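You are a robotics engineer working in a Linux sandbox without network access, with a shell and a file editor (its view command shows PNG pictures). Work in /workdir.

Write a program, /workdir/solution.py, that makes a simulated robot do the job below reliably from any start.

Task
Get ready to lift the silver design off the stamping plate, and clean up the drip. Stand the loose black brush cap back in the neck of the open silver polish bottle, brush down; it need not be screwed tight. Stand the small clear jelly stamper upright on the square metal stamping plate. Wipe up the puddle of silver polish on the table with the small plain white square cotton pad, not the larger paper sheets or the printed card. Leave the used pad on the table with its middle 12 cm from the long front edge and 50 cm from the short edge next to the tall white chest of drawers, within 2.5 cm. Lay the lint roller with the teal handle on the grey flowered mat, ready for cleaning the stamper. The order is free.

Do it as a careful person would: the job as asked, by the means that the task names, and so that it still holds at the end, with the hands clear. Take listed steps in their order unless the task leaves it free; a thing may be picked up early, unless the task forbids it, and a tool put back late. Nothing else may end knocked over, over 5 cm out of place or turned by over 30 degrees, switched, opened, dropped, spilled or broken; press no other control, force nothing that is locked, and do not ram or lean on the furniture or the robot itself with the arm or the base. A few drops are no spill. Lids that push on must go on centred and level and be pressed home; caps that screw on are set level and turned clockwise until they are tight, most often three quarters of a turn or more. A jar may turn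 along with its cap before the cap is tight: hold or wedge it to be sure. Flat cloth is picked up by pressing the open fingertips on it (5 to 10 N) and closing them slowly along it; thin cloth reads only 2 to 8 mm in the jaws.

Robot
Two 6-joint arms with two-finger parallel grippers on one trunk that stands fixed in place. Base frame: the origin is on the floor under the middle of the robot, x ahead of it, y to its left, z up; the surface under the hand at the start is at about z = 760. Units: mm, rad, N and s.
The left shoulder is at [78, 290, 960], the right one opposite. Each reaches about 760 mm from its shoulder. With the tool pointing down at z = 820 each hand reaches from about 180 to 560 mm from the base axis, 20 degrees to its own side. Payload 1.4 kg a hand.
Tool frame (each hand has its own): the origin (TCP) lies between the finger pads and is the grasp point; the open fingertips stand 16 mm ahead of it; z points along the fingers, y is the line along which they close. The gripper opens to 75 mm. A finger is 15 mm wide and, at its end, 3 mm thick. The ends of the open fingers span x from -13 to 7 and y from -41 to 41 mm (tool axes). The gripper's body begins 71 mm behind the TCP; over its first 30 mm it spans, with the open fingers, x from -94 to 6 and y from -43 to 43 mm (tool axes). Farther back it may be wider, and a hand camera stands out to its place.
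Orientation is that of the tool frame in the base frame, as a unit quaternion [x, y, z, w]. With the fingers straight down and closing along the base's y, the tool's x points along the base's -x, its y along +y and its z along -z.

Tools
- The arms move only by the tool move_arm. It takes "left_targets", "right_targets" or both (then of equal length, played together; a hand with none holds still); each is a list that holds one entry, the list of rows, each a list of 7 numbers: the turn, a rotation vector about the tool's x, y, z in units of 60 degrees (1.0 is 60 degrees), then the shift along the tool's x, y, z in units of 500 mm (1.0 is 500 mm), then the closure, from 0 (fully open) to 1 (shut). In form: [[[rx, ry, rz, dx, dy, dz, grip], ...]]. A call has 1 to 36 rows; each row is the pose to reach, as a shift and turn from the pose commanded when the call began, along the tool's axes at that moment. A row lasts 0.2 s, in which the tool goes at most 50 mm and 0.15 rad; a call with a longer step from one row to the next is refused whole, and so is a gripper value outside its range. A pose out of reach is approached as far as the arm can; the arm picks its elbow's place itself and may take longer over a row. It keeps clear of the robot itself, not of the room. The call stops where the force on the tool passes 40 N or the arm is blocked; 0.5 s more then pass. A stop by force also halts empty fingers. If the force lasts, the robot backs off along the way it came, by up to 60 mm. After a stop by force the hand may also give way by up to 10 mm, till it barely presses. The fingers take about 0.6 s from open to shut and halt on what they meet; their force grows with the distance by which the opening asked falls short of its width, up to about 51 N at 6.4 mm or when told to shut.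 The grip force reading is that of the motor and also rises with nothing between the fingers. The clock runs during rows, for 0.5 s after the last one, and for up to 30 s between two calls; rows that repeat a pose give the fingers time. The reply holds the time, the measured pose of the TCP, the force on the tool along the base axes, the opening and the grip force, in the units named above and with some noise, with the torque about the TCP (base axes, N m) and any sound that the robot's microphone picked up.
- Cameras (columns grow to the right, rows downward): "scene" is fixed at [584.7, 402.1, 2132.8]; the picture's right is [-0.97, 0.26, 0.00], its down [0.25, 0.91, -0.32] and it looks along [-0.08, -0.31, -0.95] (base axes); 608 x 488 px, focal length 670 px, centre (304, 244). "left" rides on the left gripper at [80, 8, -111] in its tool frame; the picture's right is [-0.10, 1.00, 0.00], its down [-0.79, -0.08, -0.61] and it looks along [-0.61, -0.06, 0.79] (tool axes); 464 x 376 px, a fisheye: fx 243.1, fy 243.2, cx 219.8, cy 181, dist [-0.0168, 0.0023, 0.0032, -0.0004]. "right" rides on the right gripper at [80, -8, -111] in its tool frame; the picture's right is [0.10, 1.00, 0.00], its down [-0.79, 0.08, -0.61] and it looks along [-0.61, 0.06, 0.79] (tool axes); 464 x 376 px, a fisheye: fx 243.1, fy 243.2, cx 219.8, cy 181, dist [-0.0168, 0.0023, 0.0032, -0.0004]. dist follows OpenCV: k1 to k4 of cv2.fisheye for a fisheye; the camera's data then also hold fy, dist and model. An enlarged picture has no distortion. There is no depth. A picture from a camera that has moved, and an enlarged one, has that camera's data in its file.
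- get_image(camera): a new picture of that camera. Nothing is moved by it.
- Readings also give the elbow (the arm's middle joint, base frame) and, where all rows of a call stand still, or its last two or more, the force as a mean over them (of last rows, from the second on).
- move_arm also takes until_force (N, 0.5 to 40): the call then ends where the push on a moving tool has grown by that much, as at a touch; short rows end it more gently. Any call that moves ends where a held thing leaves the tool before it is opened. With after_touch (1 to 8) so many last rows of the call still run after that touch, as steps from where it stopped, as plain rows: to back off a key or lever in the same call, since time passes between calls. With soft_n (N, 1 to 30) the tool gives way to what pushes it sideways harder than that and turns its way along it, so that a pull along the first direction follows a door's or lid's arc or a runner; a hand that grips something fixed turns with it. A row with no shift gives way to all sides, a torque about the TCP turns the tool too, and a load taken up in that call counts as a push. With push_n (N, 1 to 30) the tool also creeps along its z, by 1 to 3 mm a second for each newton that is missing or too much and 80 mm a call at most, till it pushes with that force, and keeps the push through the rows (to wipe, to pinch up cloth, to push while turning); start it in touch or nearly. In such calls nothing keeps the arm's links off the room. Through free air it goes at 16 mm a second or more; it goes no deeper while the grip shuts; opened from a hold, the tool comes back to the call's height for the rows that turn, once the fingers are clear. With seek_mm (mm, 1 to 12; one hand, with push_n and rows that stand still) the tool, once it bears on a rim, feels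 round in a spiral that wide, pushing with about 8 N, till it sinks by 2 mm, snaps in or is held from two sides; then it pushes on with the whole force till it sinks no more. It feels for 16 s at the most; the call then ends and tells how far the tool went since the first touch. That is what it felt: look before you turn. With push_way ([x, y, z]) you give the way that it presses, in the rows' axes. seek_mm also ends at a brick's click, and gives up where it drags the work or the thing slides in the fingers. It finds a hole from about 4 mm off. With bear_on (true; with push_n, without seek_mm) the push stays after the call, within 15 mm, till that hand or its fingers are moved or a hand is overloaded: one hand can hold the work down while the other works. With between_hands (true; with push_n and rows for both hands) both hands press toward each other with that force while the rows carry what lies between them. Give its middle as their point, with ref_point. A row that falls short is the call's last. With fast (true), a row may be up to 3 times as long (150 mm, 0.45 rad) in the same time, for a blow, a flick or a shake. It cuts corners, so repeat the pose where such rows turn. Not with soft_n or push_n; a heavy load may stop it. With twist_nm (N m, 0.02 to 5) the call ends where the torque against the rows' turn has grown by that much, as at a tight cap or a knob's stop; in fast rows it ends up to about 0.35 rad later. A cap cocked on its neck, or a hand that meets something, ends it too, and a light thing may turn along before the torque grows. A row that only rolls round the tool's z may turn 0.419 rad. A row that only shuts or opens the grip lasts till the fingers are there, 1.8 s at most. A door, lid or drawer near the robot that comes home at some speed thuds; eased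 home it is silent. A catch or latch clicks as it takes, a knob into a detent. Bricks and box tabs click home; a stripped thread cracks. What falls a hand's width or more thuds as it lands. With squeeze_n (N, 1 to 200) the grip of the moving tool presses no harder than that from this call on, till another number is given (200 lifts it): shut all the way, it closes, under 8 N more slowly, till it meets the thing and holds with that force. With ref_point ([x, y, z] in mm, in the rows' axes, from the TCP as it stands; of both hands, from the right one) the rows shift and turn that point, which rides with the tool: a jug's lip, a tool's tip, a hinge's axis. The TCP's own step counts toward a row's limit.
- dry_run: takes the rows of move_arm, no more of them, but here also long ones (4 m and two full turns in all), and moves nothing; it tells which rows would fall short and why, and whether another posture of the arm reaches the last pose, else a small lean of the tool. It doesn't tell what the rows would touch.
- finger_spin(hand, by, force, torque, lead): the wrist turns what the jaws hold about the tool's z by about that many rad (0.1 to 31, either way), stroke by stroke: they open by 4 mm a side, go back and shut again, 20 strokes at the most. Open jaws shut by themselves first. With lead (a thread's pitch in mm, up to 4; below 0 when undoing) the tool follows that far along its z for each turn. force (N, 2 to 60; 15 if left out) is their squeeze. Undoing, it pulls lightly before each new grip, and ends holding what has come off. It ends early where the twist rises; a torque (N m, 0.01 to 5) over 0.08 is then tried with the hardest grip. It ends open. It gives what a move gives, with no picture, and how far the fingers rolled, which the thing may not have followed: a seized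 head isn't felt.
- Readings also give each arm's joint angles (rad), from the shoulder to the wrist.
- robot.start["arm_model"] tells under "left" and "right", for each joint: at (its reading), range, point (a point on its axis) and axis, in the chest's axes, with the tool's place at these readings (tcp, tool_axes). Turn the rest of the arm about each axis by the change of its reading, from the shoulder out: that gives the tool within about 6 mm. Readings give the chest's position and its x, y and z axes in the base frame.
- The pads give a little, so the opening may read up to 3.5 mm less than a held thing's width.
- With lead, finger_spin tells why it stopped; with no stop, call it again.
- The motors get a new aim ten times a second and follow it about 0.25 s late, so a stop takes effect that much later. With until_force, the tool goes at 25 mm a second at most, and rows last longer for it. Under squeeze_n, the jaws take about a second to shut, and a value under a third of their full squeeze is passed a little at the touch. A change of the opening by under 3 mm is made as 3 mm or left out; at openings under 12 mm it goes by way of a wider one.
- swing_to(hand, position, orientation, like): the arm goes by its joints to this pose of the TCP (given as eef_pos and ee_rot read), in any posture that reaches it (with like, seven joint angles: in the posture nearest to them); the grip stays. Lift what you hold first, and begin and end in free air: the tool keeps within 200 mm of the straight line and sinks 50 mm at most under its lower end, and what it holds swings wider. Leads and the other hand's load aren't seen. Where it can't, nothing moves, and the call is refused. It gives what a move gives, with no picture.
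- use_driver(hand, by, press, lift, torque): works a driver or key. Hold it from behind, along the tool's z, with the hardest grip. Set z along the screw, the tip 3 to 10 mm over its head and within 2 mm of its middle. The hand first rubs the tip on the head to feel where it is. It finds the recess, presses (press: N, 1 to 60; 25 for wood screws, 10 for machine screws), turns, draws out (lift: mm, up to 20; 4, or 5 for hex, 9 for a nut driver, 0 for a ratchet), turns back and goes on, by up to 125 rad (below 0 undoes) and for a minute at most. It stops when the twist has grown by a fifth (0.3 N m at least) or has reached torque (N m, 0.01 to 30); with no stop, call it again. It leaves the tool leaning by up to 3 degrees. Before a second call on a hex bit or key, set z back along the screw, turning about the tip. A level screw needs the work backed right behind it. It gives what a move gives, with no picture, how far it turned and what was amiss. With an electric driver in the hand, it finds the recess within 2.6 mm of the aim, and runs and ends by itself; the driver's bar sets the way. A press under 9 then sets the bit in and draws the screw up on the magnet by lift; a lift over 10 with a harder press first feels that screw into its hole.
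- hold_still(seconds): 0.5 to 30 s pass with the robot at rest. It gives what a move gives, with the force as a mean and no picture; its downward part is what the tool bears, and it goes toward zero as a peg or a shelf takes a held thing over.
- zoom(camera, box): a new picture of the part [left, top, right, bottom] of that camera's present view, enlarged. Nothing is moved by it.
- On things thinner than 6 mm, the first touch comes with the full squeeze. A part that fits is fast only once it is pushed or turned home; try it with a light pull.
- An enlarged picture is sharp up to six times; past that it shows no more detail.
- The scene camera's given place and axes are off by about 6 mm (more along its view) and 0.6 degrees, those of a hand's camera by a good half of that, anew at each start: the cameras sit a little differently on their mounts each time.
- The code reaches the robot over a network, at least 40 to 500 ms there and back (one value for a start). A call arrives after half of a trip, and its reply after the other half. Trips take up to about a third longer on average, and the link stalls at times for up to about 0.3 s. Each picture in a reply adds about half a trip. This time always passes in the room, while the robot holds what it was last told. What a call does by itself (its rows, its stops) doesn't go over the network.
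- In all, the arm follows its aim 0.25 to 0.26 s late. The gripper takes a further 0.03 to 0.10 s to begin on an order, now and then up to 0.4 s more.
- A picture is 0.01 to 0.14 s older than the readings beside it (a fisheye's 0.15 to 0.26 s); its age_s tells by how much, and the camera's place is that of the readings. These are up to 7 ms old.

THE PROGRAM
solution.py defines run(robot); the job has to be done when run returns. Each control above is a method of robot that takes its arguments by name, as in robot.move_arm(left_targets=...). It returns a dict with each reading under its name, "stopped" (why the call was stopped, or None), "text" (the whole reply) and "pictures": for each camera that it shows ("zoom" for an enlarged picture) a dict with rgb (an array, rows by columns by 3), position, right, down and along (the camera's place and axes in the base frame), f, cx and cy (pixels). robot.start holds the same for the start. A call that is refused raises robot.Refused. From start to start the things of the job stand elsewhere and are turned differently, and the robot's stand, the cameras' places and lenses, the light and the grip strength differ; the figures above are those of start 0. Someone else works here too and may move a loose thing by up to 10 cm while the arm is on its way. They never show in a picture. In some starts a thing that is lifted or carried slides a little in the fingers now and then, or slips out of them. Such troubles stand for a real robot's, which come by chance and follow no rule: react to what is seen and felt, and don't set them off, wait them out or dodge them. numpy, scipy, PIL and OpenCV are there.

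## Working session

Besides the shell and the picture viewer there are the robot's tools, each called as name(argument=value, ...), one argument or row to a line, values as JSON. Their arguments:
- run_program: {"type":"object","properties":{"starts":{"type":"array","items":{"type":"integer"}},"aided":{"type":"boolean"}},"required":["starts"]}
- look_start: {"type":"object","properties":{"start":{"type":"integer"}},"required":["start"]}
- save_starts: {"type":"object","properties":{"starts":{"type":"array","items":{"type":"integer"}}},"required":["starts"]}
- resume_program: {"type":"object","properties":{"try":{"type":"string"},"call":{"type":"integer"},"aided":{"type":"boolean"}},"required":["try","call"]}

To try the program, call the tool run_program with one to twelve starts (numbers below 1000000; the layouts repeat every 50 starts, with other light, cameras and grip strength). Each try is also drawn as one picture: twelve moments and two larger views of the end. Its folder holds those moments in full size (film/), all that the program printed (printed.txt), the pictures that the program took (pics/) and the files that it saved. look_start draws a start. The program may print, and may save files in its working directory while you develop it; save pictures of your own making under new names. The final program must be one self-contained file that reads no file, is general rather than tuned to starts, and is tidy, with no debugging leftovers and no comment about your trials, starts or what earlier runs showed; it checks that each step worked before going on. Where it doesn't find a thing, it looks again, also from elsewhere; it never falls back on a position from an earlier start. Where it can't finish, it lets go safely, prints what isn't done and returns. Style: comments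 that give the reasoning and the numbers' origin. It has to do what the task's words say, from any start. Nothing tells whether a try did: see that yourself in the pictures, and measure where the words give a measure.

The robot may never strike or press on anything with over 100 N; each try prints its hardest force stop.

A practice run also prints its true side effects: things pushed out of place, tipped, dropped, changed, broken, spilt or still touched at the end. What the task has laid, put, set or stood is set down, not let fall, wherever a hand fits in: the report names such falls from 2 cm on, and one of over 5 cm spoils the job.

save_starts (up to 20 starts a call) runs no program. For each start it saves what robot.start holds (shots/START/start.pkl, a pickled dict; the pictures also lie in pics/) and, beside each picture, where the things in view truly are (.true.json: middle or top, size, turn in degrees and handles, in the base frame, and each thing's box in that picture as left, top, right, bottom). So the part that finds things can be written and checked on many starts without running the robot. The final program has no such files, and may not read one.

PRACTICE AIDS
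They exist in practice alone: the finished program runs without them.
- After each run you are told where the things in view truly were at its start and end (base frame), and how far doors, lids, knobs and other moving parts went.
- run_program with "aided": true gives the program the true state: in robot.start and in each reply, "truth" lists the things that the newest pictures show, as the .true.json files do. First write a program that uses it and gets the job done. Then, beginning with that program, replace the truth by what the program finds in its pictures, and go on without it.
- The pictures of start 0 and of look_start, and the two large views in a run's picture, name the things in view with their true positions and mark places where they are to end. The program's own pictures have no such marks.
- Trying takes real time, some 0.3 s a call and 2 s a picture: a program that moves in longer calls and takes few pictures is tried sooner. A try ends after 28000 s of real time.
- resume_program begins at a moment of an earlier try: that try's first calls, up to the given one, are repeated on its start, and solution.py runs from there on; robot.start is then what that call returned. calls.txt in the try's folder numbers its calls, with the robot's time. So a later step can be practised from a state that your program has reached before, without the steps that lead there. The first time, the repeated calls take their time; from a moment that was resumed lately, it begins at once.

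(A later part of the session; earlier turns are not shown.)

View /workdir/v/a.png

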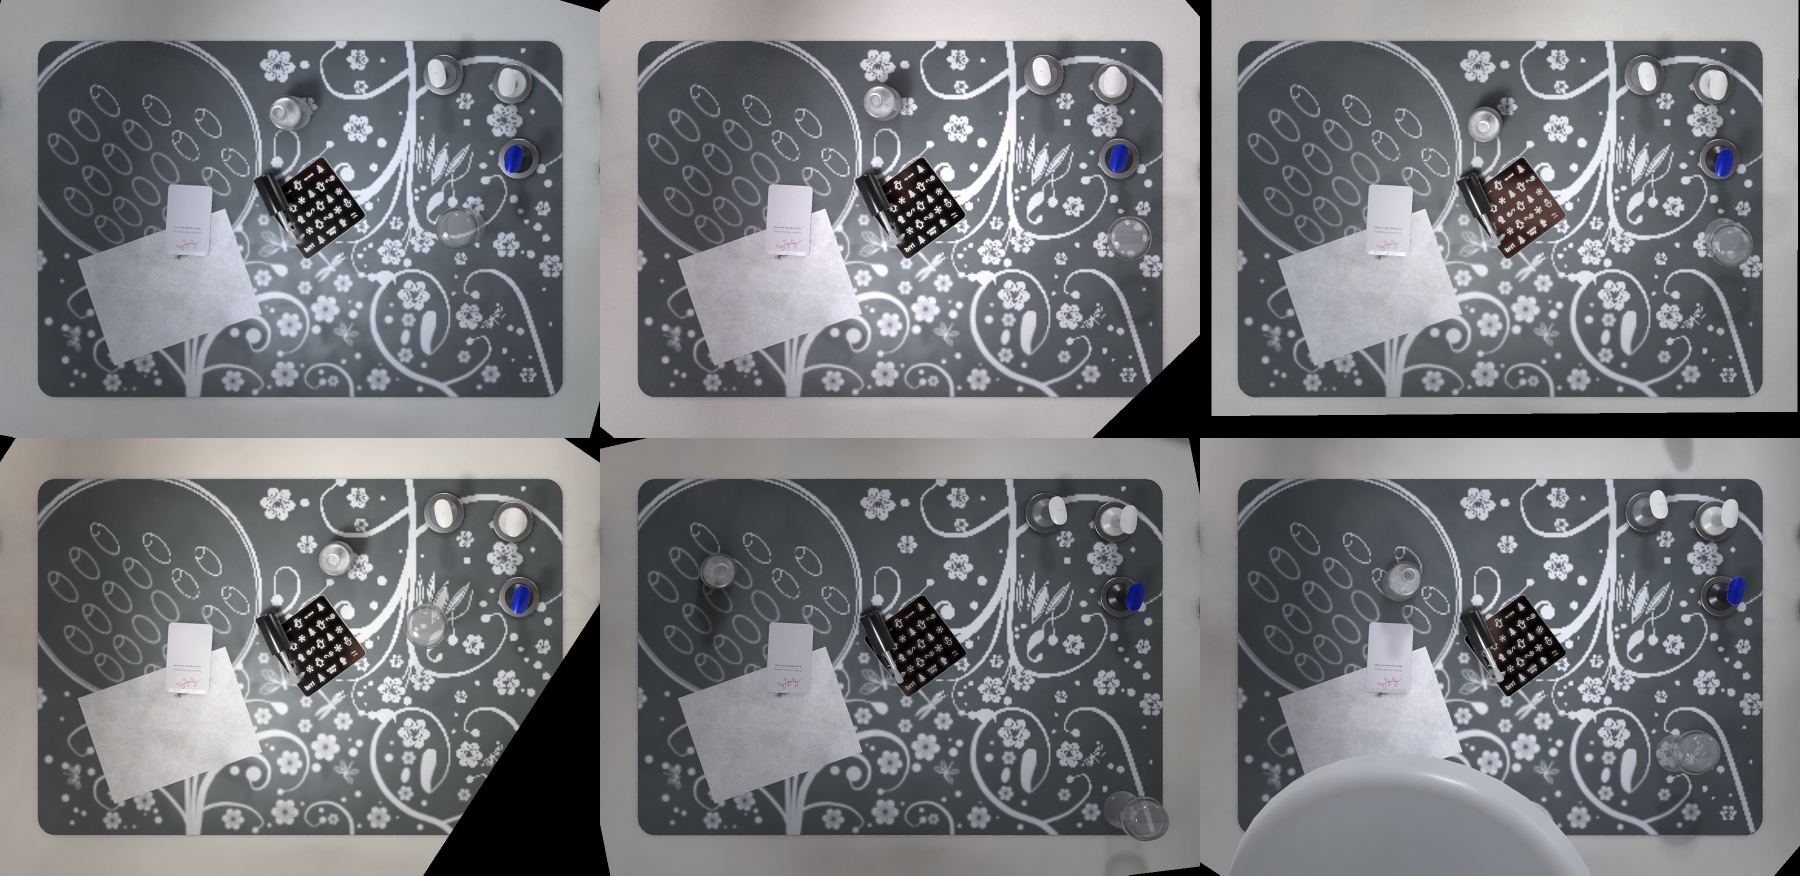

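View /workdir/v/b.png

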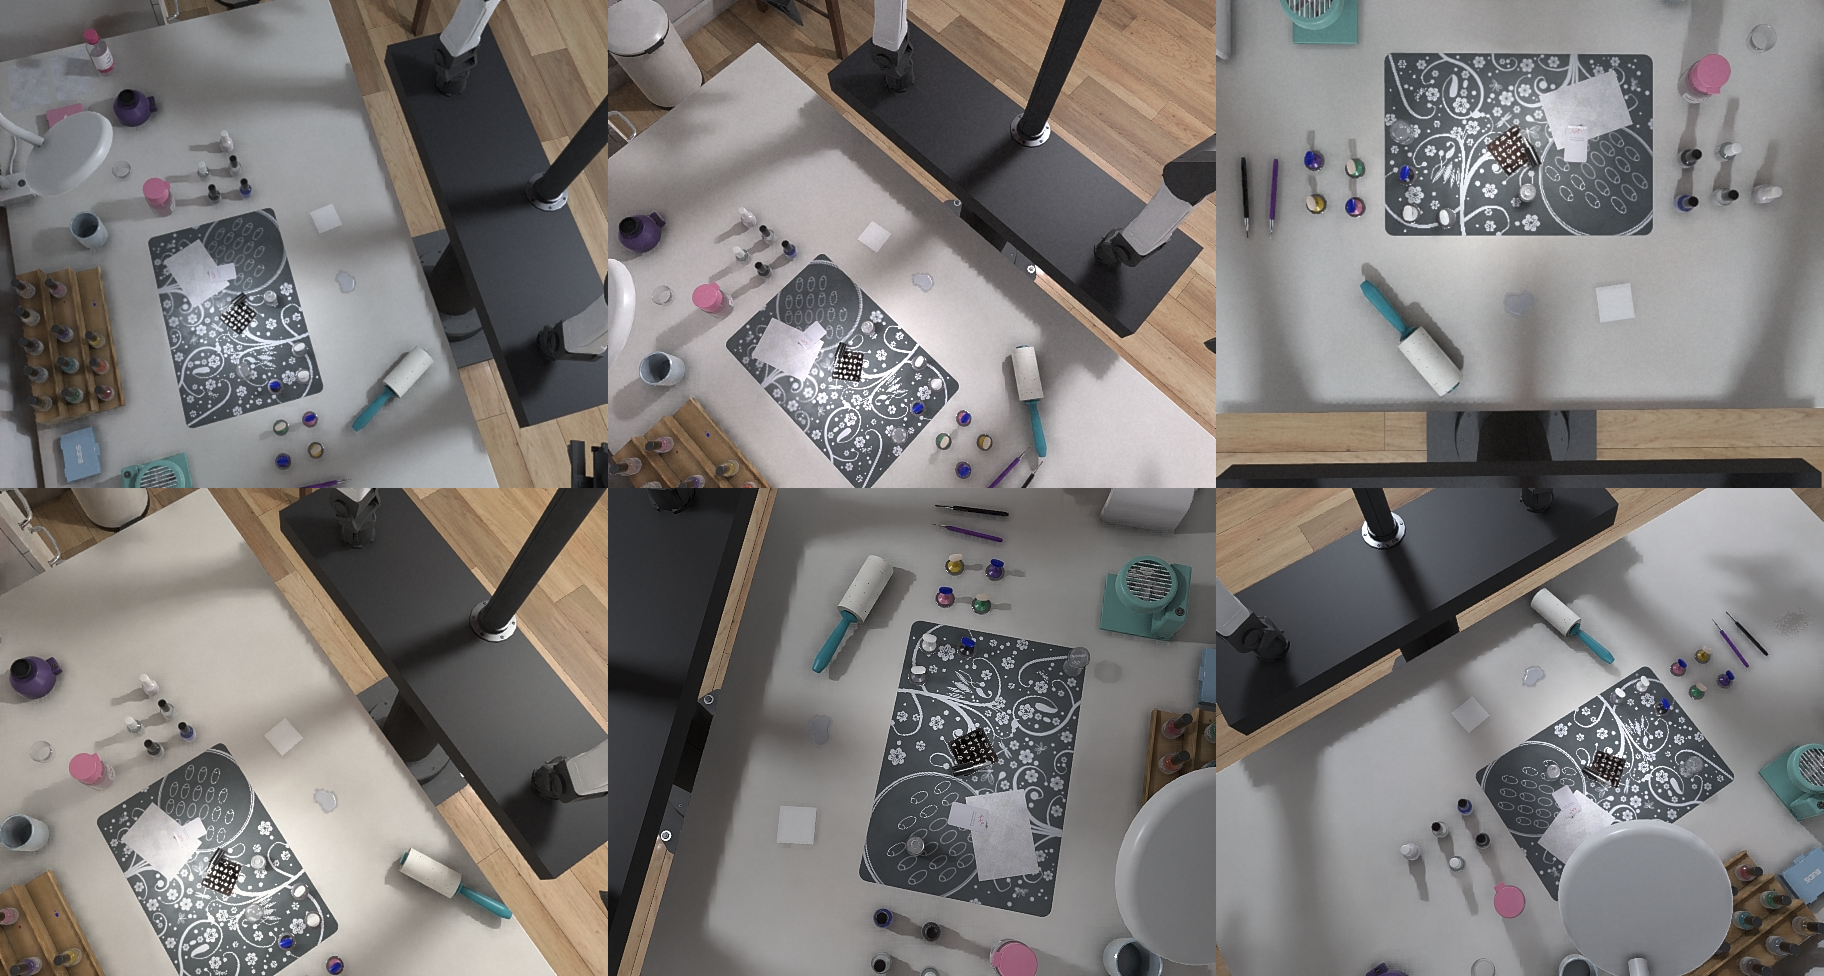

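```bash
cd /workdir; cat > feas.py <<'E'
from lib import *
from tools import *
def hand_balls(h,w):
    out=[]
    # fingers: (z, x from, thickness)
    for z,x0,t in ((14.5,-8,3),(8,-13,4),(0,-19,5),(-10,-26,7),(-20,-34,11),(-32,-47,16),(-45,-62,22),(-57,-85,27)):
        r=t/2
        for x in np.linspace(6-min(r,5),x0+min(r,5),max(2,int((6-x0)/max(t,6))+1)):
            for s in (1,-1): out.append((x,s*(w/2+r),z,r,0))
    for x in np.linspace(-4,-87,5):
        for y in np.linspace(-1,1,5)*max(38,w/2+18): out.append((x,y,-72,11,1));out.append((x,y*.8,-86,11,1))
    for z in (-110,-135,-165,-200): out.append((-44,0,z,34 if z>-150 else 40,1))
    y=-8.5*SIGN[h]
    for x in np.arange(-10,80,10): out.append((x,y,-123,6,2))
    out.append((87,y,-121,18,2))
    return np.array(out)
def obstacles(m,bot,st):
    o=[(m[0]+a,m[1]+b,17,796) for a,b in ((-115,115),(-108,170),(-48,175),(-98,255),(-93,315),(-38,255),(-33,315))]
    o+=[(m[0]+a,m[1]+b,14,829) for a,b in ((-93,-255),(-83,-315),(-23,-260),(-13,-315),(-78,-380))]
    if bot is not None: o+=[(bot[0],bot[1],14,795),(bot[0],bot[1],7,808)]
    if st is not None: o+=[(st[0],st[1],17,820)]
    return np.array(o,float)
def clear(h,p,R,w,obs):
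    B=hand_balls(h,w);P=p[:,None]+np.einsum('nij,kj->nki',R,B[:,:3]);r=B[:,3]
    tab=P[...,2]-r-761
    tip=tab[:,B[:,2]>5].min(1);tab=(tab+np.maximum(0,(B[:,2]+60)/6))[:,B[:,2]<=5].min(1)
    d=np.full(len(p),99.)
    for x,y,rr,top in obs:
        a=np.maximum(np.hypot(P[...,0]-x,P[...,1]-y)-rr,0);b=np.maximum(P[...,2]-top,0)
        d=np.minimum(d,(np.hypot(a,b)-r).min(1))
    return tip,tab,d
def layouts():
  for s in range(30):
    T={}
    for c in ['scene','left','right']:
        for o in json.load(open(f'shots/{s}/pics/000_{c}.true.json'))['things']: T[o['name']]=o
    yield s,np.array(T['flowered work mat']['centre']),np.array(T['silver stamping polish']['centre']),np.array(T['jelly stamper']['centre'])
def frames(b,u,th,ps):
    # b brush dir, u = "down" side perpendicular; tool z = cos th * b + sin th * u'
    v=np.cross(b,u);up=np.cos(ps)[:,None]*u+np.sin(ps)[:,None]*v
    z=np.cos(th)[:,None]*b+np.abs(np.sin(th))[:,None]*up
    x=np.sign(th)[:,None]*(np.abs(np.sin(th))[:,None]*b-np.cos(th)[:,None]*up)
    return np.stack([x,np.cross(z,x),z],-1)
if __name__=='__main__':
  b=np.array([np.cos(np.radians(25)),np.sin(np.radians(25)),0])
  for s,m,bot,st in layouts():
    cap=np.array([m[0]-7,m[1]-15,770])-b*16
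    obs=obstacles(m,bot,st);line=f'{s:2d} {m[:2].astype(int)} bot {(bot-m)[:2].astype(int)} '
    for h in ('right','left'):
        th,ps=[a.ravel() for a in np.meshgrid(np.radians(np.r_[-160:-19:4,20:161:4]),np.radians(np.arange(-40,41,5)))]
        R=frames(b,np.array([0,0,-1.]),th,ps)
        G=np.array([0,0,9.]);p=cap-R@G
        tip,_,_=clear(h,p,R,22,obs[:0]);G=G+np.maximum(0,1-tip)[:,None]/(-R[:,2,2:3])*[0,0,1];p=cap-np.einsum('nij,nj->ni',R,G)
        q,sl=ik(h,p,R);tip,tab,d=clear(h,p,R,28,obs)
        ok=(sl>2)&(margin(q)>.06)&(tab>6)&(d>5)&(G[:,2]<14)
        res={}
        for t in np.unique(th[ok]):
            ya=np.radians(np.arange(0,360,5.));R2=frames(np.array([0,0,-1.]),np.array([1.,0,0]),np.full(len(ya),t),ya)
            k=ok&(th==t);g=G[k].min(0)
            p2=np.array([bot[0],bot[1],815])-R2@g;q2,s2=ik(h,p2,R2);q3,s3=ik(h,p2+[0,0,40],R2)
            _,tab2,d2=clear(h,p2,R2,28,obstacles(m,None,st))
            ok2=(s2>2)&(s3>2)&(margin(q2)>.06)&(margin(q3)>.06)&(tab2>6)&(d2>5)
            res[int(round(np.degrees(t)))]=(np.degrees(np.abs(ps[k]).min()),ok2.sum())
        good=[f'{t}/{int(round(v[0]))}:{v[1]}' for t,v in res.items() if v[1]]
        ks=sorted(res)
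        line+=f' | {h[0]} pick {ks[:1]+ks[-1:]} n{len(ks)} ins '+' '.join(good[::max(1,len(good)//3)])
    print(line)
E
python3 feas.py
```

```text
 0 [648  50] bot [-84  -5]  | r pick [-52, -40] n4 ins -52/10:2 -48/5:2 -44/10:1 | l pick [-68, -68] n1 ins 
 1 [598  50] bot [-92 -12]  | r pick [-60, -44] n5 ins -56/0:5 -52/0:6 -48/5:7 -44/10:6 | l pick [-88, -44] n12 ins -56/0:4 -52/0:4 -48/5:5 -44/10:8
 2 [648   0] bot [-76 -12]  | r pick [-56, -52] n2 ins -56/10:4 -52/15:4 | l pick [] n0 ins 
 3 [648 100] bot [-79  30]  | r pick [-44, -40] n2 ins  | l pick [-72, -40] n9 ins -60/10:4 -52/0:4 -44/0:4
 4 [598   0] bot [ -68 -147]  | r pick [-68, -40] n8 ins -56/0:5 -52/0:6 -48/0:6 -44/0:6 -40/0:6 | l pick [-84, -40] n12 ins 
 5 [598 100] bot [-58 -81]  | r pick [-52, -44] n3 ins -52/0:5 -48/5:4 -44/10:4 | l pick [-92, -44] n13 ins -56/0:6 -52/0:6 -48/5:6 -44/10:6
 6 [598  50] bot [-82  10]  | r pick [-60, -40] n6 ins -56/0:4 -52/0:3 -48/0:4 -44/0:4 -40/0:3 | l pick [-88, -40] n13 ins -56/0:5 -52/0:5 -48/0:5 -44/0:5 -40/0:8
 7 [648  50] bot [ -68 -178]  | r pick [-52, -40] n4 ins -52/10:4 -48/0:4 -44/0:4 -40/0:4 | l pick [-68, -40] n7 ins 
 8 [548   0] bot [-66  77]  | r pick [-76, -40] n10 ins -56/0:2 -52/0:3 -48/0:3 -44/0:5 -40/0:6 | l pick [-96, 80] n22 ins -56/0:6 -48/0:6 -40/0:14 60/0:26
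 9 [598  50] bot [-101   14]  | r pick [-60, -40] n6 ins -56/0:6 -52/0:6 -48/0:6 -44/0:5 -40/0:4 | l pick [-84, -40] n12 ins -56/0:5 -52/0:5 -48/0:6 -44/0:6 -40/0:12
10 [598 100] bot [ -55 -140]  | r pick [-56, -40] n5 ins -56/10:4 -52/0:4 -48/0:4 -44/0:4 -40/0:4 | l pick [-88, -40] n13 ins -56/0:4 -52/0:4 -48/0:4 -44/0:2 -40/0:2
11 [598 100] bot [-125  -99]  | r pick [-56, -40] n5 ins -56/10:4 -52/0:5 -48/5:6 -44/10:6 -40/10:8 | l pick [-92, -40] n14 ins -56/0:9 -52/0:10 -48/0:11 -44/0:11 -40/0:11
12 [598 100] bot [-124 -115]  | r pick [-56, -40] n5 ins -56/10:5 -52/0:5 -48/0:5 -44/0:5 -40/0:6 | l pick [-92, -40] n14 ins -56/0:10 -52/0:10 -48/0:10 -44/0:10 -40/0:10
13 [598  50] bot [-100 -172]  | r pick [-60, -40] n6 ins -56/0:6 -52/0:6 -48/0:7 -44/0:7 -40/0:7 | l pick [-88, -40] n13 ins -56/0:1 -52/0:1 -48/0:2 -44/0:1 -40/0:1
14 [648   0] bot [-120  -65]  | r pick [-56, -40] n5 ins -56/0:9 -52/0:10 -48/0:10 -44/0:10 -40/0:10 | l pick [-52, -40] n2 ins -52/15:2 -40/10:3
15 [648   0] bot [-116    2]  | r pick [-56, -40] n5 ins -56/0:4 -52/0:4 -48/0:6 -44/0:6 -40/0:6 | l pick [-52, -40] n2 ins -52/15:3 -40/10:6
16 [598 100] bot [-105 -154]  | r pick [-56, -40] n5 ins -56/10:5 -52/0:5 -48/0:5 -44/0:6 -40/0:7 | l pick [-92, -40] n14 ins -56/0:6 -52/0:6 -48/0:6 -44/0:6 -40/0:6
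17 [548   0] bot [-132   58]  | r pick [-76, -40] n10 ins -56/0:10 -52/0:10 -48/0:10 -44/0:11 -40/0:12 | l pick [-96, 80] n22 ins -56/0:8 -48/0:8 -40/0:18 60/0:32
18 [648  50] bot [-100 -131]  | r pick [-52, -40] n4 ins -52/10:4 -48/0:4 -44/0:4 -40/0:4 | l pick [-68, -40] n7 ins 
19 [598   0] bot [ -67 -102]  | r pick [-68, -40] n8 ins -56/0:5 -52/0:5 -48/0:5 -44/0:6 -40/0:7 | l pick [-84, -40] n12 ins -56/10:1 -52/5:1
20 [598 100] bot [-109  -61]  | r pick [-56, -40] n5 ins -56/10:7 -52/0:7 -48/0:7 -44/0:8 -40/0:8 | l pick [-92, -40] n14 ins -56/0:10 -52/0:11 -48/0:11 -44/0:12 -40/0:12
21 [598  50] bot [-95 -12]  | r pick [-60, -44] n5 ins -56/0:6 -52/0:7 -48/5:8 -44/10:7 | l pick [-88, -44] n12 ins -56/0:4 -52/0:5 -48/5:6 -44/10:7
22 [598 100] bot [-113   52]  | r pick [-56, -40] n5 ins  | l pick [-92, -40] n14 ins -56/0:7 -52/0:8 -48/0:8 -44/0:8 -40/0:17
23 [548 100] bot [ -45 -132]  | r pick [-68, -40] n8 ins -56/0:4 -52/0:4 -48/0:5 -44/0:6 -40/0:6 | l pick [-100, -40] n16 ins -56/0:6 -52/0:7 -48/0:7 -44/0:8 -40/0:8
24 [598 100] bot [-105  -92]  | r pick [-56, -40] n5 ins -56/10:5 -52/0:7 -48/0:8 -44/0:8 -40/0:8 | l pick [-88, -40] n13 ins -56/0:9 -52/0:9 -48/0:10 -44/0:10 -40/0:11
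25 [598   0] bot [-49 -90]  | r pick [-68, -40] n8 ins -56/0:4 -52/0:8 -48/0:9 -44/5:10 -40/5:10 | l pick [-84, -40] n12 ins 
26 [648  50] bot [ -58 -144]  | r pick [-52, -40] n4 ins -52/10:2 -48/0:2 -44/0:2 -40/0:2 | l pick [-68, -40] n7 ins 
27 [598   0] bot [-95  -7]  | r pick [-68, -40] n8 ins -56/0:8 -52/0:8 -48/0:9 -44/5:10 -40/10:10 | l pick [-84, -52] n9 ins -60/10:4 -56/10:4 -52/5:4
28 [548 100] bot [-121 -150]  | r pick [-68, -40] n8 ins -56/0:7 -52/0:8 -48/0:8 -44/0:8 -40/0:9 | l pick [-100, -40] n16 ins -56/0:9 -52/0:11 -48/0:11 -44/0:11 -40/0:12
29 [598  50] bot [ -98 -180]  | r pick [-60, -40] n6 ins -56/0:6 -52/0:7 -48/0:7 -44/0:7 -40/0:7 | l pick [-88, -40] n13 ins -56/0:1 -52/0:2 -48/0:1
```

```bash
cd /workdir; cat > solution.py <<'E'
import sys; sys.path.insert(0,'/workdir')
from lib import *
def run(robot):
    b=Bot(robot);T=things(robot.start);m=np.array(T['flowered work mat']['centre'])
    def tag(t,n): 
        for e in b.log[n:]: e['tag']=t
    cmd={h:b.pose(h) for h in SIGN}
    def send(h,path,**kw):
        p0,R0=cmd[h]
        rows=[[*(Rot.from_matrix(R0.T@R).as_rotvec()/(np.pi/3)),*(R0.T@(p-p0)/500),0] for p,R in path]
        cmd[h]=path[-1]
        return b.up(robot.move_arm(**{h+'_targets':[np.array(rows).tolist()]},**kw))
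    def jm(h,q1,n=None):
        q0=ik(h,*cmd[h])[0]
        for n in range(n or 1,37):
            path=[fk(h,q0+(q1-q0)*k/n)[:2] for k in range(n+1)]
            if all(np.linalg.norm(a[0]-b[0])<42 and Rot.from_matrix(a[1].T@b[1]).magnitude()<.13 for a,b in zip(path,path[1:])): break
        return send(h,path[1:])
    for h,s in SIGN.items(): jm(h,ik(h,[130,-490*s,1010],tool(-70*s,0))[0])
    tiles(b,rect(m,170,235),.4);tag('mat',0);n=len(b.log)
    h='right'
    q0=np.array([0.45,0.95,0.85,0.9,1.0,1.5])
    print(fk(h,q0)[:2])
    q0=ik(h,fk(h,q0)[0]*[1,1,0]+[0,0,900],fk(h,q0)[1])[0];print(q0)
    def rec(name):
        b.pic(h);b.log[-1]['cmd']=ik(h,*cmd[h])[0];b.log[-1]['name']=name
    jm(h,q0);rec('arrive')
    b.up(robot.hold_still(seconds=3));rec('wait3')
    for k in list(range(1,7))+list(range(5,-7,-1))+list(range(-5,1)):
        jm(h,q0+k*np.array([1,1,1,3,3,3])*.003);rec('step%d'%k)
    # dithered arrivals
    for amp,seq in ((1,[1,-.8,.6,-.4,.2,0]),(1,[-1,.8,-.6,.4,-.2,0]),(1,[1,1,-.7,-.7,.4,.4,0]),(1,[-1,-1,.7,.7,-.4,-.4,0])):
        send(h,[fk(h,q0+a*np.array([1,1,1,2,2,2])*.02)[:2] for a in seq]);rec('dither')
    for (x,y,z,t,roll) in [(330,250,950,0,0),(500,80,900,15,0),(500,80,900,15,100),(620,20,865,45,0),(660,-20,865,50,0),(560,50,870,30,40),(560,50,900,30,-90),(480,-50,900,10,-60),(600,200,900,30,0),(500,200,1000,20,60)]:
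        y*=-1;az=np.degrees(np.arctan2(y+300,x-60))
        q,sl=ik(h,[x,y,z],tool(az,t,roll))
        if sl>0 and margin(q)>0: jm(h,q);rec('far')
    tag('hand',n)
    b.dump()
E
cat > t2.py <<'E'
from loc0 import *
import sys
d=sys.argv[1];s=int(d.split('start')[1])
L=pickle.load(open(f'runs/{d}/log.pkl','rb'))
m=np.array([o for o in truth(s) if 'mat' in o['name']][0]['centre'])
cams=[Cam(e['pic']) for e in L if e['tag']=='mat']
v=fit_mat(cams,m);M=Map([c.moved(v) for c in cams],m);out=[]
for e in L:
    if e['tag']!='hand': continue
    c=Cam(e['pic']);h=e['cam'];r=localise(M,c)
    if r is None: print(h,'none');continue
    p=np.array(e['state'][h+'_eef_pos']);R=Rot.from_quat(e['state'][h+'_ee_rot']).as_matrix()
    c2=c.moved(r[0]);D=c2.R@c.R.T;p2=c2.C+D@(p-c.C)
    Rr=c.R@np.linalg.inv(mountR) if 0 else R
    q=ik(h,p,R)[0];qt=ik(h,p2,D@R)[0]
    out.append((h,q,c.C,c.R,c2.C,c2.R,e['cmd'],p,R))
    print('%-7s'%e['name'],'read-cmd',np.round(1000*(np.delete(e['state'][h+'_joint angles'],2)-e['cmd'])).astype(int),np.round(p-fk(h,e['cmd'])[0],1),'true-read',np.round(1000*(qt-q)).astype(int),np.round(p2-p,1))
pickle.dump(out,open(f'runs/{d}/loc.pkl','wb'))
E
```

```text
(no output)
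```

run_program(
  starts=[1],
  aided=true,
)

```text
start 1: the program crashed; ended at 41 s after 64 calls; force stops 0; side effects: none; picture: runs/007_start1/film.png
truly, at the start (base frame, mm): polish brush cap middle [591.0, 35.0, 770.0], turned 32.0 degrees; silver stamping polish middle [506.0, 38.0, 785.0], turned 76.0 degrees; jelly stamper middle [612.0, 233.0, 784.0], turned 47.0 degrees; penguin stamping plate middle [589.0, 62.0, 762.0], turned 126.0 degrees; cotton pad middle [350.0, -100.0, 761.0], its own corners [[319.0, -77.0, 761.0], [327.0, -131.0, 761.0], [381.0, -123.0, 761.0], [373.0, -69.0, 761.0]], 100% lying open; table front strip top [305.0, 50.0, 760.0], turned -90.0 degrees; lint roller middle [381.0, 378.0, 783.0], turned -129.0 degrees; flowered work mat middle [598.0, 50.0, 761.0], turned -90.0 degrees; practice nail on the grey stand middle [483.0, 165.0, 778.0], turned -78.0 degrees; sticky roll middle [349.0, 338.0, 783.0], turned to -0.0 degrees (shut 0.0, open 360.0); practice nail on the white stand middle [490.0, 220.0, 778.0], turned -95.0 degrees; polish brush cap middle [505.0, -205.0, 798.0], turned -115.0 degrees; blue stamping polish middle [505.0, -205.0, 783.0], turned -115.0 degrees; practice nail on the pink stand middle [500.0, 305.0, 777.0], turned -86.0 degrees; practice nail on the black stand middle [550.0, 225.0, 778.0], turned -104.0 degrees; polish brush cap middle [515.0, -265.0, 798.0], turned -101.0 degrees
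truly, at the end (base frame, mm): polish brush cap middle [591.0, 35.0, 770.0], turned 32.0 degrees; silver stamping polish middle [506.0, 38.0, 785.0], turned 76.0 degrees; jelly stamper middle [612.0, 233.0, 784.0], turned 47.0 degrees; penguin stamping plate middle [589.0, 62.0, 762.0], turned 126.0 degrees; cotton pad middle [350.0, -100.0, 761.0], its own corners [[319.0, -77.0, 761.0], [327.0, -131.0, 761.0], [381.0, -123.0, 761.0], [373.0, -69.0, 761.0]], 100% lying open; table front strip top [305.0, 50.0, 760.0], turned -90.0 degrees; lint roller middle [381.0, 378.0, 783.0], turned -129.0 degrees; flowered work mat middle [598.0, 50.0, 761.0], turned -90.0 degrees; practice nail on the grey stand middle [483.0, 165.0, 778.0], turned -78.0 degrees; scraper card middle [599.0, -39.0, 762.0], turned -93.0 degrees; practice nail on the white stand middle [490.0, 220.0, 778.0], turned -95.0 degrees; practice nail on the black stand middle [550.0, 225.0, 778.0], turned -104.0 degrees; jelly stamper head middle [612.0, 233.0, 813.0], slid to -0.0 (shut 0.0, open 4.0); paper towel middle [652.0, -54.0, 762.0], its own corners [[590.0, -10.0, 762.0], [631.0, -128.0, 762.0], [715.0, -98.0, 762.0], [674.0, 19.0, 762.0]], 100% lying open; polish brush cap middle [505.0, -205.0, 798.0], turned -115.0 degrees; practice nail on the pink stand middle [500.0, 305.0, 777.0], turned -86.0 degrees
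truly, parts that move: sticky roll turns from 0 (shut) to 360 (open) degrees: -0 at the start, -0 to -0 on the way, -0 at the end; jelly stamper head slides from 0 (shut) to 4 (open) mm: -0 at the start, -0 to -0 on the way, -0 at the end
(array([514.01,  60.11, 943.03]), array([[-0.63,  0.77,  0.09],
       [ 0.63,  0.44,  0.64],
       [ 0.46,  0.46, -0.76]]))
[0.45 0.97 0.99 0.74 1.   1.5 ]
Traceback (most recent call last):
  File "solution.py", line 33, in run
    send(h,[fk(h,q0+a*np.array([1,1,1,2,2,2])*.02)[:2] for a in seq]);rec('dither')
    ~~~~^^^^^^^^^^^^^^^^^^^^^^^^^^^^^^^^^^^^^^^^^^^^^^^^^^^^^^^^^^^^^
  File "solution.py", line 12, in send
    return b.up(robot.move_arm(**{h+'_targets':[np.array(rows).tolist()]},**kw))
                ~~~~~~~~~~~~~~^^^^^^^^^^^^^^^^^^^^^^^^^^^^^^^^^^^^^^^^^^^^^^^^^
Refused: row 2 steps farther than a row can; nothing moved
```

```bash
cd /workdir; python3 t2.py 007_start1
```

```text
Traceback (most recent call last):
  File "/workdir/t2.py", line 4, in <module>
    L=pickle.load(open(f'runs/{d}/log.pkl','rb'))
                  ~~~~^^^^^^^^^^^^^^^^^^^^^^^^^^
FileNotFoundError: [Errno 2] No such file or directory: 'runs/007_start1/log.pkl'
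```

```bash
cd /workdir; sed -i 's/np.array(\[1,1,1,2,2,2\])\*.02/np.array([1,1,-1,1.5,1.5,1.5])*.018/' solution.py
```

```text
(no output)
```

run_program(
  starts=[1],
  aided=true,
)

```text
start 1: the program ran to its end; ended at 76 s after 89 calls; force stops 0; side effects: none; picture: runs/008_start1/film.png
truly, at the start (base frame, mm): polish brush cap middle [591.0, 35.0, 770.0], turned 32.0 degrees; silver stamping polish middle [506.0, 38.0, 785.0], turned 76.0 degrees; jelly stamper middle [612.0, 233.0, 784.0], turned 47.0 degrees; penguin stamping plate middle [589.0, 62.0, 762.0], turned 126.0 degrees; cotton pad middle [350.0, -100.0, 761.0], its own corners [[319.0, -77.0, 761.0], [327.0, -131.0, 761.0], [381.0, -123.0, 761.0], [373.0, -69.0, 761.0]], 100% lying open; table front strip top [305.0, 50.0, 760.0], turned -90.0 degrees; lint roller middle [381.0, 378.0, 783.0], turned -129.0 degrees; flowered work mat middle [598.0, 50.0, 761.0], turned -90.0 degrees; practice nail on the grey stand middle [483.0, 165.0, 778.0], turned -78.0 degrees; sticky roll middle [349.0, 338.0, 783.0], turned to -0.0 degrees (shut 0.0, open 360.0); practice nail on the white stand middle [490.0, 220.0, 778.0], turned -95.0 degrees; polish brush cap middle [505.0, -205.0, 798.0], turned -115.0 degrees; blue stamping polish middle [505.0, -205.0, 783.0], turned -115.0 degrees; practice nail on the pink stand middle [500.0, 305.0, 777.0], turned -86.0 degrees; practice nail on the black stand middle [550.0, 225.0, 778.0], turned -104.0 degrees; polish brush cap middle [515.0, -265.0, 798.0], turned -101.0 degrees
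truly, at the end (base frame, mm): polish brush cap middle [591.0, 35.0, 770.0], turned 32.0 degrees; silver stamping polish middle [506.0, 38.0, 785.0], turned 76.0 degrees; jelly stamper middle [612.0, 233.0, 784.0], turned 47.0 degrees; penguin stamping plate middle [589.0, 62.0, 762.0], turned 126.0 degrees; cotton pad middle [350.0, -100.0, 761.0], its own corners [[319.0, -77.0, 761.0], [327.0, -131.0, 761.0], [381.0, -123.0, 761.0], [373.0, -69.0, 761.0]], 100% lying open; table front strip top [305.0, 50.0, 760.0], turned -90.0 degrees; lint roller middle [381.0, 378.0, 783.0], turned -129.0 degrees; flowered work mat middle [598.0, 50.0, 761.0], turned -90.0 degrees; polish brush cap middle [505.0, -205.0, 798.0], turned -115.0 degrees; polish brush cap middle [515.0, -265.0, 798.0], turned -101.0 degrees; polish brush cap middle [575.0, -210.0, 798.0], turned -87.0 degrees; polish brush cap middle [585.0, -270.0, 798.0], turned -73.0 degrees; blue stamping polish middle [505.0, -205.0, 783.0], turned -115.0 degrees; polish brush cap middle [520.0, -330.0, 798.0], turned -59.0 degrees; white stamping polish middle [515.0, -265.0, 783.0], turned -101.0 degrees; black stamping polish middle [575.0, -210.0, 783.0], turned -87.0 degrees
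truly, parts that move: sticky roll turns from 0 (shut) to 360 (open) degrees: -0 at the start, -0 to -0 on the way, -0 at the end; jelly stamper head slides from 0 (shut) to 4 (open) mm: -0 at the start, -0 to -0 on the way, -0 at the end; dispenser lid turns from 0 (shut) to 125 (open) degrees: 0 at the start, 0 to 0 on the way, 0 at the end
(array([514.01,  60.11, 943.03]), array([[-0.63,  0.77,  0.09],
       [ 0.63,  0.44,  0.64],
       [ 0.46,  0.46, -0.76]]))
[0.45 0.97 0.99 0.74 1.   1.5 ]
```

```bash
cd /workdir; python3 t2.py 008_start1
```

```text
20 [0.17 0.17 0.04] [ 3.7  -2.48 -0.98] 0.12840616595235588 424
4 [-0.    0.05  0.03] [-0.3  -3.33 -1.47] 0.05687951173206329 421
2 [-0.01  0.05  0.03] [-0.34 -3.45 -1.48] 0.004854130796729805 419
arrive  read-cmd [ -5 -12  -3   8  11  -4] [ 2.4 -2.8  6.4] true-read [  9  41 -72  83  59  63] [  2.6  -0.7 -10.4]
wait3   read-cmd [ -1 -12  -3   8   5  -6] [ 0.9 -1.5  6.6] true-read [  9  43 -72  80  53  65] [  2.6  -0.  -10.7]
step1   read-cmd [ -3 -14  -6   3  -2  -6] [ 2.2 -0.7  9.3] true-read [  7  43 -72  80  52  65] [  3.2  -0.9 -10.5]
step2   read-cmd [ -4 -13   2  -5  -7  -8] [ 1.7 -0.9  7.7] true-read [  6  42 -71  79  52  65] [  3.6  -1.6 -10.7]
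step3   read-cmd [ -3 -14   2  -8  -4  -7] [ 2.4 -0.4  8.9] true-read [  5  44 -74  81  52  64] [  3.8  -1.8 -10.5]
step4   read-cmd [ -3 -16  -1  -5 -10  -5] [2.3 0.3 9.9] true-read [  6  43 -74  80  52  65] [  3.6  -1.6 -10.3]
step5   read-cmd [ -4 -15  -4  -4  -7  -9] [ 2.9 -0.3 10. ] true-read [  6  46 -79  84  52  65] [  3.8  -1.8 -10.1]
step6   read-cmd [-4 -9 -5  1 -5 -8] [ 2.  -0.5  6.8] true-read [  3  43 -73  81  50  62] [ 3.7 -3.1 -9.9]
step5   read-cmd [-1 -5 -2  7  2  1] [ 0.6 -1.1  2.6] true-read [  6  44 -75  81  52  68] [  3.2  -1.8 -10.6]
step4   read-cmd [ 1  0 -8  5  9  5] [ 1.9 -0.2  1.2] true-read [  8  45 -74  80  53  66] [  2.7  -1.2 -11.1]
step3   read-cmd [ 2  3  2 -5  6  4] [ 0.1  0.3 -2.5] true-read [ 10  45 -82  92  53  65] [ 1.7 -0.3 -9.7]
step2   read-cmd [ 3  6  2  6 13  7] [-1.5 -0.3 -5.8] true-read [ 10  46 -76  82  52  66] [  1.9   0.3 -11.2]
step1   read-cmd [  6   9 -13  11  14   4] [-0.7  1.4 -2.7] true-read [ 12  45 -75  81  53  67] [  1.6   1.  -11.1]
step0   read-cmd [ 6 10 -6  3  9  6] [-0.5  1.9 -5.1] true-read [ 11  46 -75  82  52  66] [  1.7   1.  -11.7]
step-1  read-cmd [ 7 13 -2 -2 11 10] [-1.1  1.8 -8. ] true-read [ 12  44 -72  80  53  67] [  1.2   1.6 -11.8]
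step-2  read-cmd [  6  16 -16   7   8   3] [-0.1  2.5 -4.7] true-read [ 12  45 -77  88  53  65] [  1.    1.1 -11.1]
step-3  read-cmd [  4  18 -10   7   8   2] [-0.9  0.8 -8.3] true-read [ 13  44 -72  80  54  67] [  1.3   2.  -11.7]
step-4  read-cmd [ 4 22 -7 13  8  4] [ -2.1   0.4 -11.6] true-read [ 13  44 -70  78  53  67] [  1.    2.3 -12. ]
step-5  read-cmd [ 5 22 -4 10  7  6] [ -2.5   0.8 -12.1] true-read [ 12  42 -69  79  52  66] [  1.3   1.7 -11.7]
step-6  read-cmd [ 6 21 -1 15 12  6] [ -3.6   0.9 -14.1] true-read [ 12  44 -71  80  52  66] [  1.5   1.9 -11.8]
step-5  read-cmd [ 3 13  3 -4  3 -3] [-1.1  0.8 -8.3] true-read [ 12  41 -66  76  53  65] [  1.6   2.1 -11.4]
step-4  read-cmd [ 2 10 -1 -1 -2 -5] [-1.2  1.  -4.2] true-read [ 10  42 -69  78  52  65] [  2.3   1.  -11.5]
step-3  read-cmd [ 1  7 -6 -1 -6  0] [-0.1  1.4 -1.1] true-read [  8  42 -69  78  51  59] [  2.4   0.1 -11.2]
step-2  read-cmd [-1  4 -9 -2 -8 -7] [0.7 1.  1.5] true-read [  7  43 -70  78  52  65] [  3.4  -0.5 -11.2]
step-1  read-cmd [-2  1 -5 -5 -5  0] [1.9 0.2 1.7] true-read [  6  44 -73  81  52  64] [  3.7  -1.2 -11.1]
step0   read-cmd [-1  0  2 -7 -5 -3] [ 0.9 -0.3  1. ] true-read [  6  43 -72  80  52  65] [  3.5  -1.1 -11.1]
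dither  read-cmd [ 0  2 -1  3  2 -1] [-0.7  0.2 -0.5] true-read [  9  43 -71  80  52  65] [  2.5  -0.1 -10.8]
dither  read-cmd [ 0  0  9 -2  0  1] [-1.2 -0.4 -2.2] true-read [  8  45 -75  82  52  65] [  2.8  -0.2 -11. ]
dither  read-cmd [ 0  0 -8  8  7  1] [0.7 0.1 1.7] true-read [  6  45 -75  82  52  65] [  3.6  -1.2 -10.8]
dither  read-cmd [ 2  2 -3  5 -2 -3] [-1.   0.8 -0. ] true-read [ 11  44 -74  81  52  65] [  1.9   1.1 -10.7]
far     read-cmd [  7  12 -21   9  -5   3] [2.6 3.4 1.5] true-read [ 11  21 -11  21  46  74] [-1.9 -1.8 -2.3]
far     read-cmd [ -5 -20  19  -4   0   3] [-1.  -2.7  4.3] true-read [ -1  24 -22  42  47  63] [-3.1 -7.7 -5.7]
far     read-cmd [ 4 14 -3  3  2 -7] [-1.6  1.2 -5.4] true-read [ 13  38 -51  62  50  62] [ 0.6 -2.3 -7.4]
far     read-cmd [-3 -6 -6 22  0  5] [-0.9 -3.   3.5] true-read [ -1  38 -49  54  42  64] [ -0.5  -5.7 -11.5]
far     read-cmd [ -3   5 -37   4   0   3] [ 5.6  0.3 11.3] true-read [-1 33 -3 44 44 62] [ -7.5  -9.5 -27.5]
far     read-cmd [ 2  9  2 -8  0 -8] [ 0.1  0.8 -4.8] true-read [ 11  34 -41  50  56  66] [-1.3 -1.5 -9.3]
far     read-cmd [-4 14  0  0 -4  0] [ 0.1 -1.7 -7.3] true-read [ -8  36 -44  48  35  57] [  1.2 -11.   -8.6]
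far     read-cmd [  5 -12   8  -6   3  -7] [-0.3  2.   4.3] true-read [  9  27 -28  39  45  66] [-3.9 -0.2 -7.9]
far     read-cmd [  4  17 -13   1   5  -3] [ 2.5  1.1 -3.2] true-read [ 17  23 -20  34  50  73] [-0.8  1.2 -6.5]
```

```bash
cd /workdir; cat > t3.py <<'E'
from loc0 import *
D=pickle.load(open('runs/008_start1/loc.pkl','rb'))
D=[D[0],D[7],D[19]]+D[30:]
def model(h,q,th,p,R,C,Rc):
    _,_,(s,e,w,c)=fk(h,q);r=lambda a:np.hypot(*(a-s)[:2])
    sag=np.array([0,th[15]*(r(c)+r(e))/700,th[16]*(r(c)-r(e))/300,0,0,0])
    p2,R2,_=fk(h,q+th[:6]+sag)
    return p2+th[6:9]+R2@(R.T@(C-p)+th[9:12]),R2@R.T@Rc@Rot.from_rotvec(th[12:15]).as_matrix()
def res(th,D,sg):
    o=[]
    for h,q,C,Rc,C2,Rc2,cmd,p,R in D:
        a,b=model(h,q,th,p,R,C,Rc);o+=[a-C2,Rot.from_matrix(b@Rc2.T).as_rotvec()*200]
    return np.concatenate(o+[th/sg])
for sagp in (1e-5,.02):
  sg=np.array([.04]*6+[5]*3+[2]*3+[.004]*3+[sagp]*2)
  r=least_squares(res,np.zeros(17),args=(D,sg),loss='soft_l1',x_scale=sg)
  print(np.round(r.x[:6]*1000),r.x[6:12],np.degrees(r.x[12:15]),r.x[15:]*1000);print(np.round(r.fun[:-17].reshape(-1,6),1))
# fingertips
ims=[]
for h in ('left','right'):
    a=np.stack([start(s)['pictures'][h]['rgb'] for s in range(30)])
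    print(h,{(start(s)['pictures'][h]['f'],start(s)['pictures'][h]['cx'],start(s)['pictures'][h]['cy']) for s in range(30)}.__len__())
    for s in range(4):
        d=start(s);p=np.array(d[h+'_eef_pos']);R=Rot.from_quat(d[h+'_ee_rot']).as_matrix();c=Cam(d['pictures'][h])
        print(R.T@(c.C-p),np.round((R.T@c.R).ravel(),3),c.f,c.c)
E
python3 t3.py
```

```text
[ 5.  8. -6. 45. 44. 64.] [ 7.19  1.98 -3.35  3.65 -0.39 -0.76] [-0.27 -0.15 -0.06] [0. 0.]
[[ 0.6 -0.4 -0.3  1.8  0.3 -0.1]
 [-1.1  2.3 -0.5  0.3 -0.2  0.3]
 [ 1.2 -1.8  0.5  0.8 -0.8 -0.7]
 [-0.9 -2.   2.6 -0.6  2.   0.7]
 [-0.3  1.3  0.   0.2 -0.3  0.9]
 [ 1.8  0.4 -0.3  0.3  0.2 -2. ]
 [-1.8  0.9 -1.4 -0.3 -0.7  0.6]
 [ 5.4  4.8  8.5  3.  -5.9  0.4]
 [-0.5 -1.3 -0.   0.9  0.5 -0.3]
 [-0.   0.8  0.9 -0.3  0.2  0.9]
 [-0.7 -1.6 -0.9 -0.6  0.6 -0.8]
 [ 0.3 -0.8 -0.4 -0.7  1.8 -0.8]]
[  7. -12.  -9.  40.  45.  65.] [ 8.7   1.96 -3.37  3.65 -0.39 -0.44] [-0.27 -0.14 -0.06] [13.48 15.83]
[[ 0.7 -0.2 -0.7  1.7  0.5 -0. ]
 [-0.9  2.5 -0.7  0.2 -0.   0.3]
 [ 1.3 -1.5  0.1  0.6 -0.5 -0.7]
 [-1.8 -2.1  2.7 -0.4  0.5  0.8]
 [ 0.   1.2  0.1  0.2 -0.4  1. ]
 [ 1.6  0.3  0.2  0.4 -0.3 -1.9]
 [-1.8  0.8 -2.1 -0.5 -0.2  0.6]
 [ 6.   5.1  7.1  2.7 -5.1  0.5]
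 [-0.5 -1.3 -0.2  0.8  0.7 -0.3]
 [-0.1  0.4  1.1 -0.2  0.1  1. ]
 [-0.6 -1.3 -1.1 -0.6  0.7 -0.7]
 [ 0.1 -0.6  0.  -0.6  1.2 -0.7]]
left 1
[  79.52    8.3  -110.13] [-0.1  -0.79 -0.61  0.99 -0.08 -0.06  0.   -0.61  0.79] 243.1 [219.8 181. ]
[  80.82    9.2  -109.75] [-0.1  -0.79 -0.61  0.99 -0.08 -0.06 -0.   -0.61  0.79] 243.1 [219.8 181. ]
[  81.13    8.24 -109.76] [-0.1  -0.79 -0.61  0.99 -0.08 -0.06  0.   -0.61  0.79] 243.1 [219.8 181. ]
[  81.86    7.72 -109.71] [-0.1  -0.79 -0.61  0.99 -0.08 -0.06  0.   -0.61  0.79] 243.1 [219.8 181. ]
right 1
[  80.13   -8.06 -110.44] [ 0.1  -0.79 -0.61  0.99  0.08  0.06 -0.   -0.61  0.79] 243.1 [219.8 181. ]
[  79.95   -7.52 -110.5 ] [ 0.1  -0.79 -0.61  0.99  0.08  0.06  0.   -0.61  0.79] 243.1 [219.8 181. ]
[  80.28   -7.29 -110.74] [ 0.1  -0.79 -0.61  0.99  0.08  0.06  0.   -0.61  0.79] 243.1 [219.8 181. ]
[  80.44   -7.03 -110.72] [ 0.1  -0.79 -0.61  0.99  0.08  0.06  0.   -0.61  0.79] 243.1 [219.8 181. ]
```

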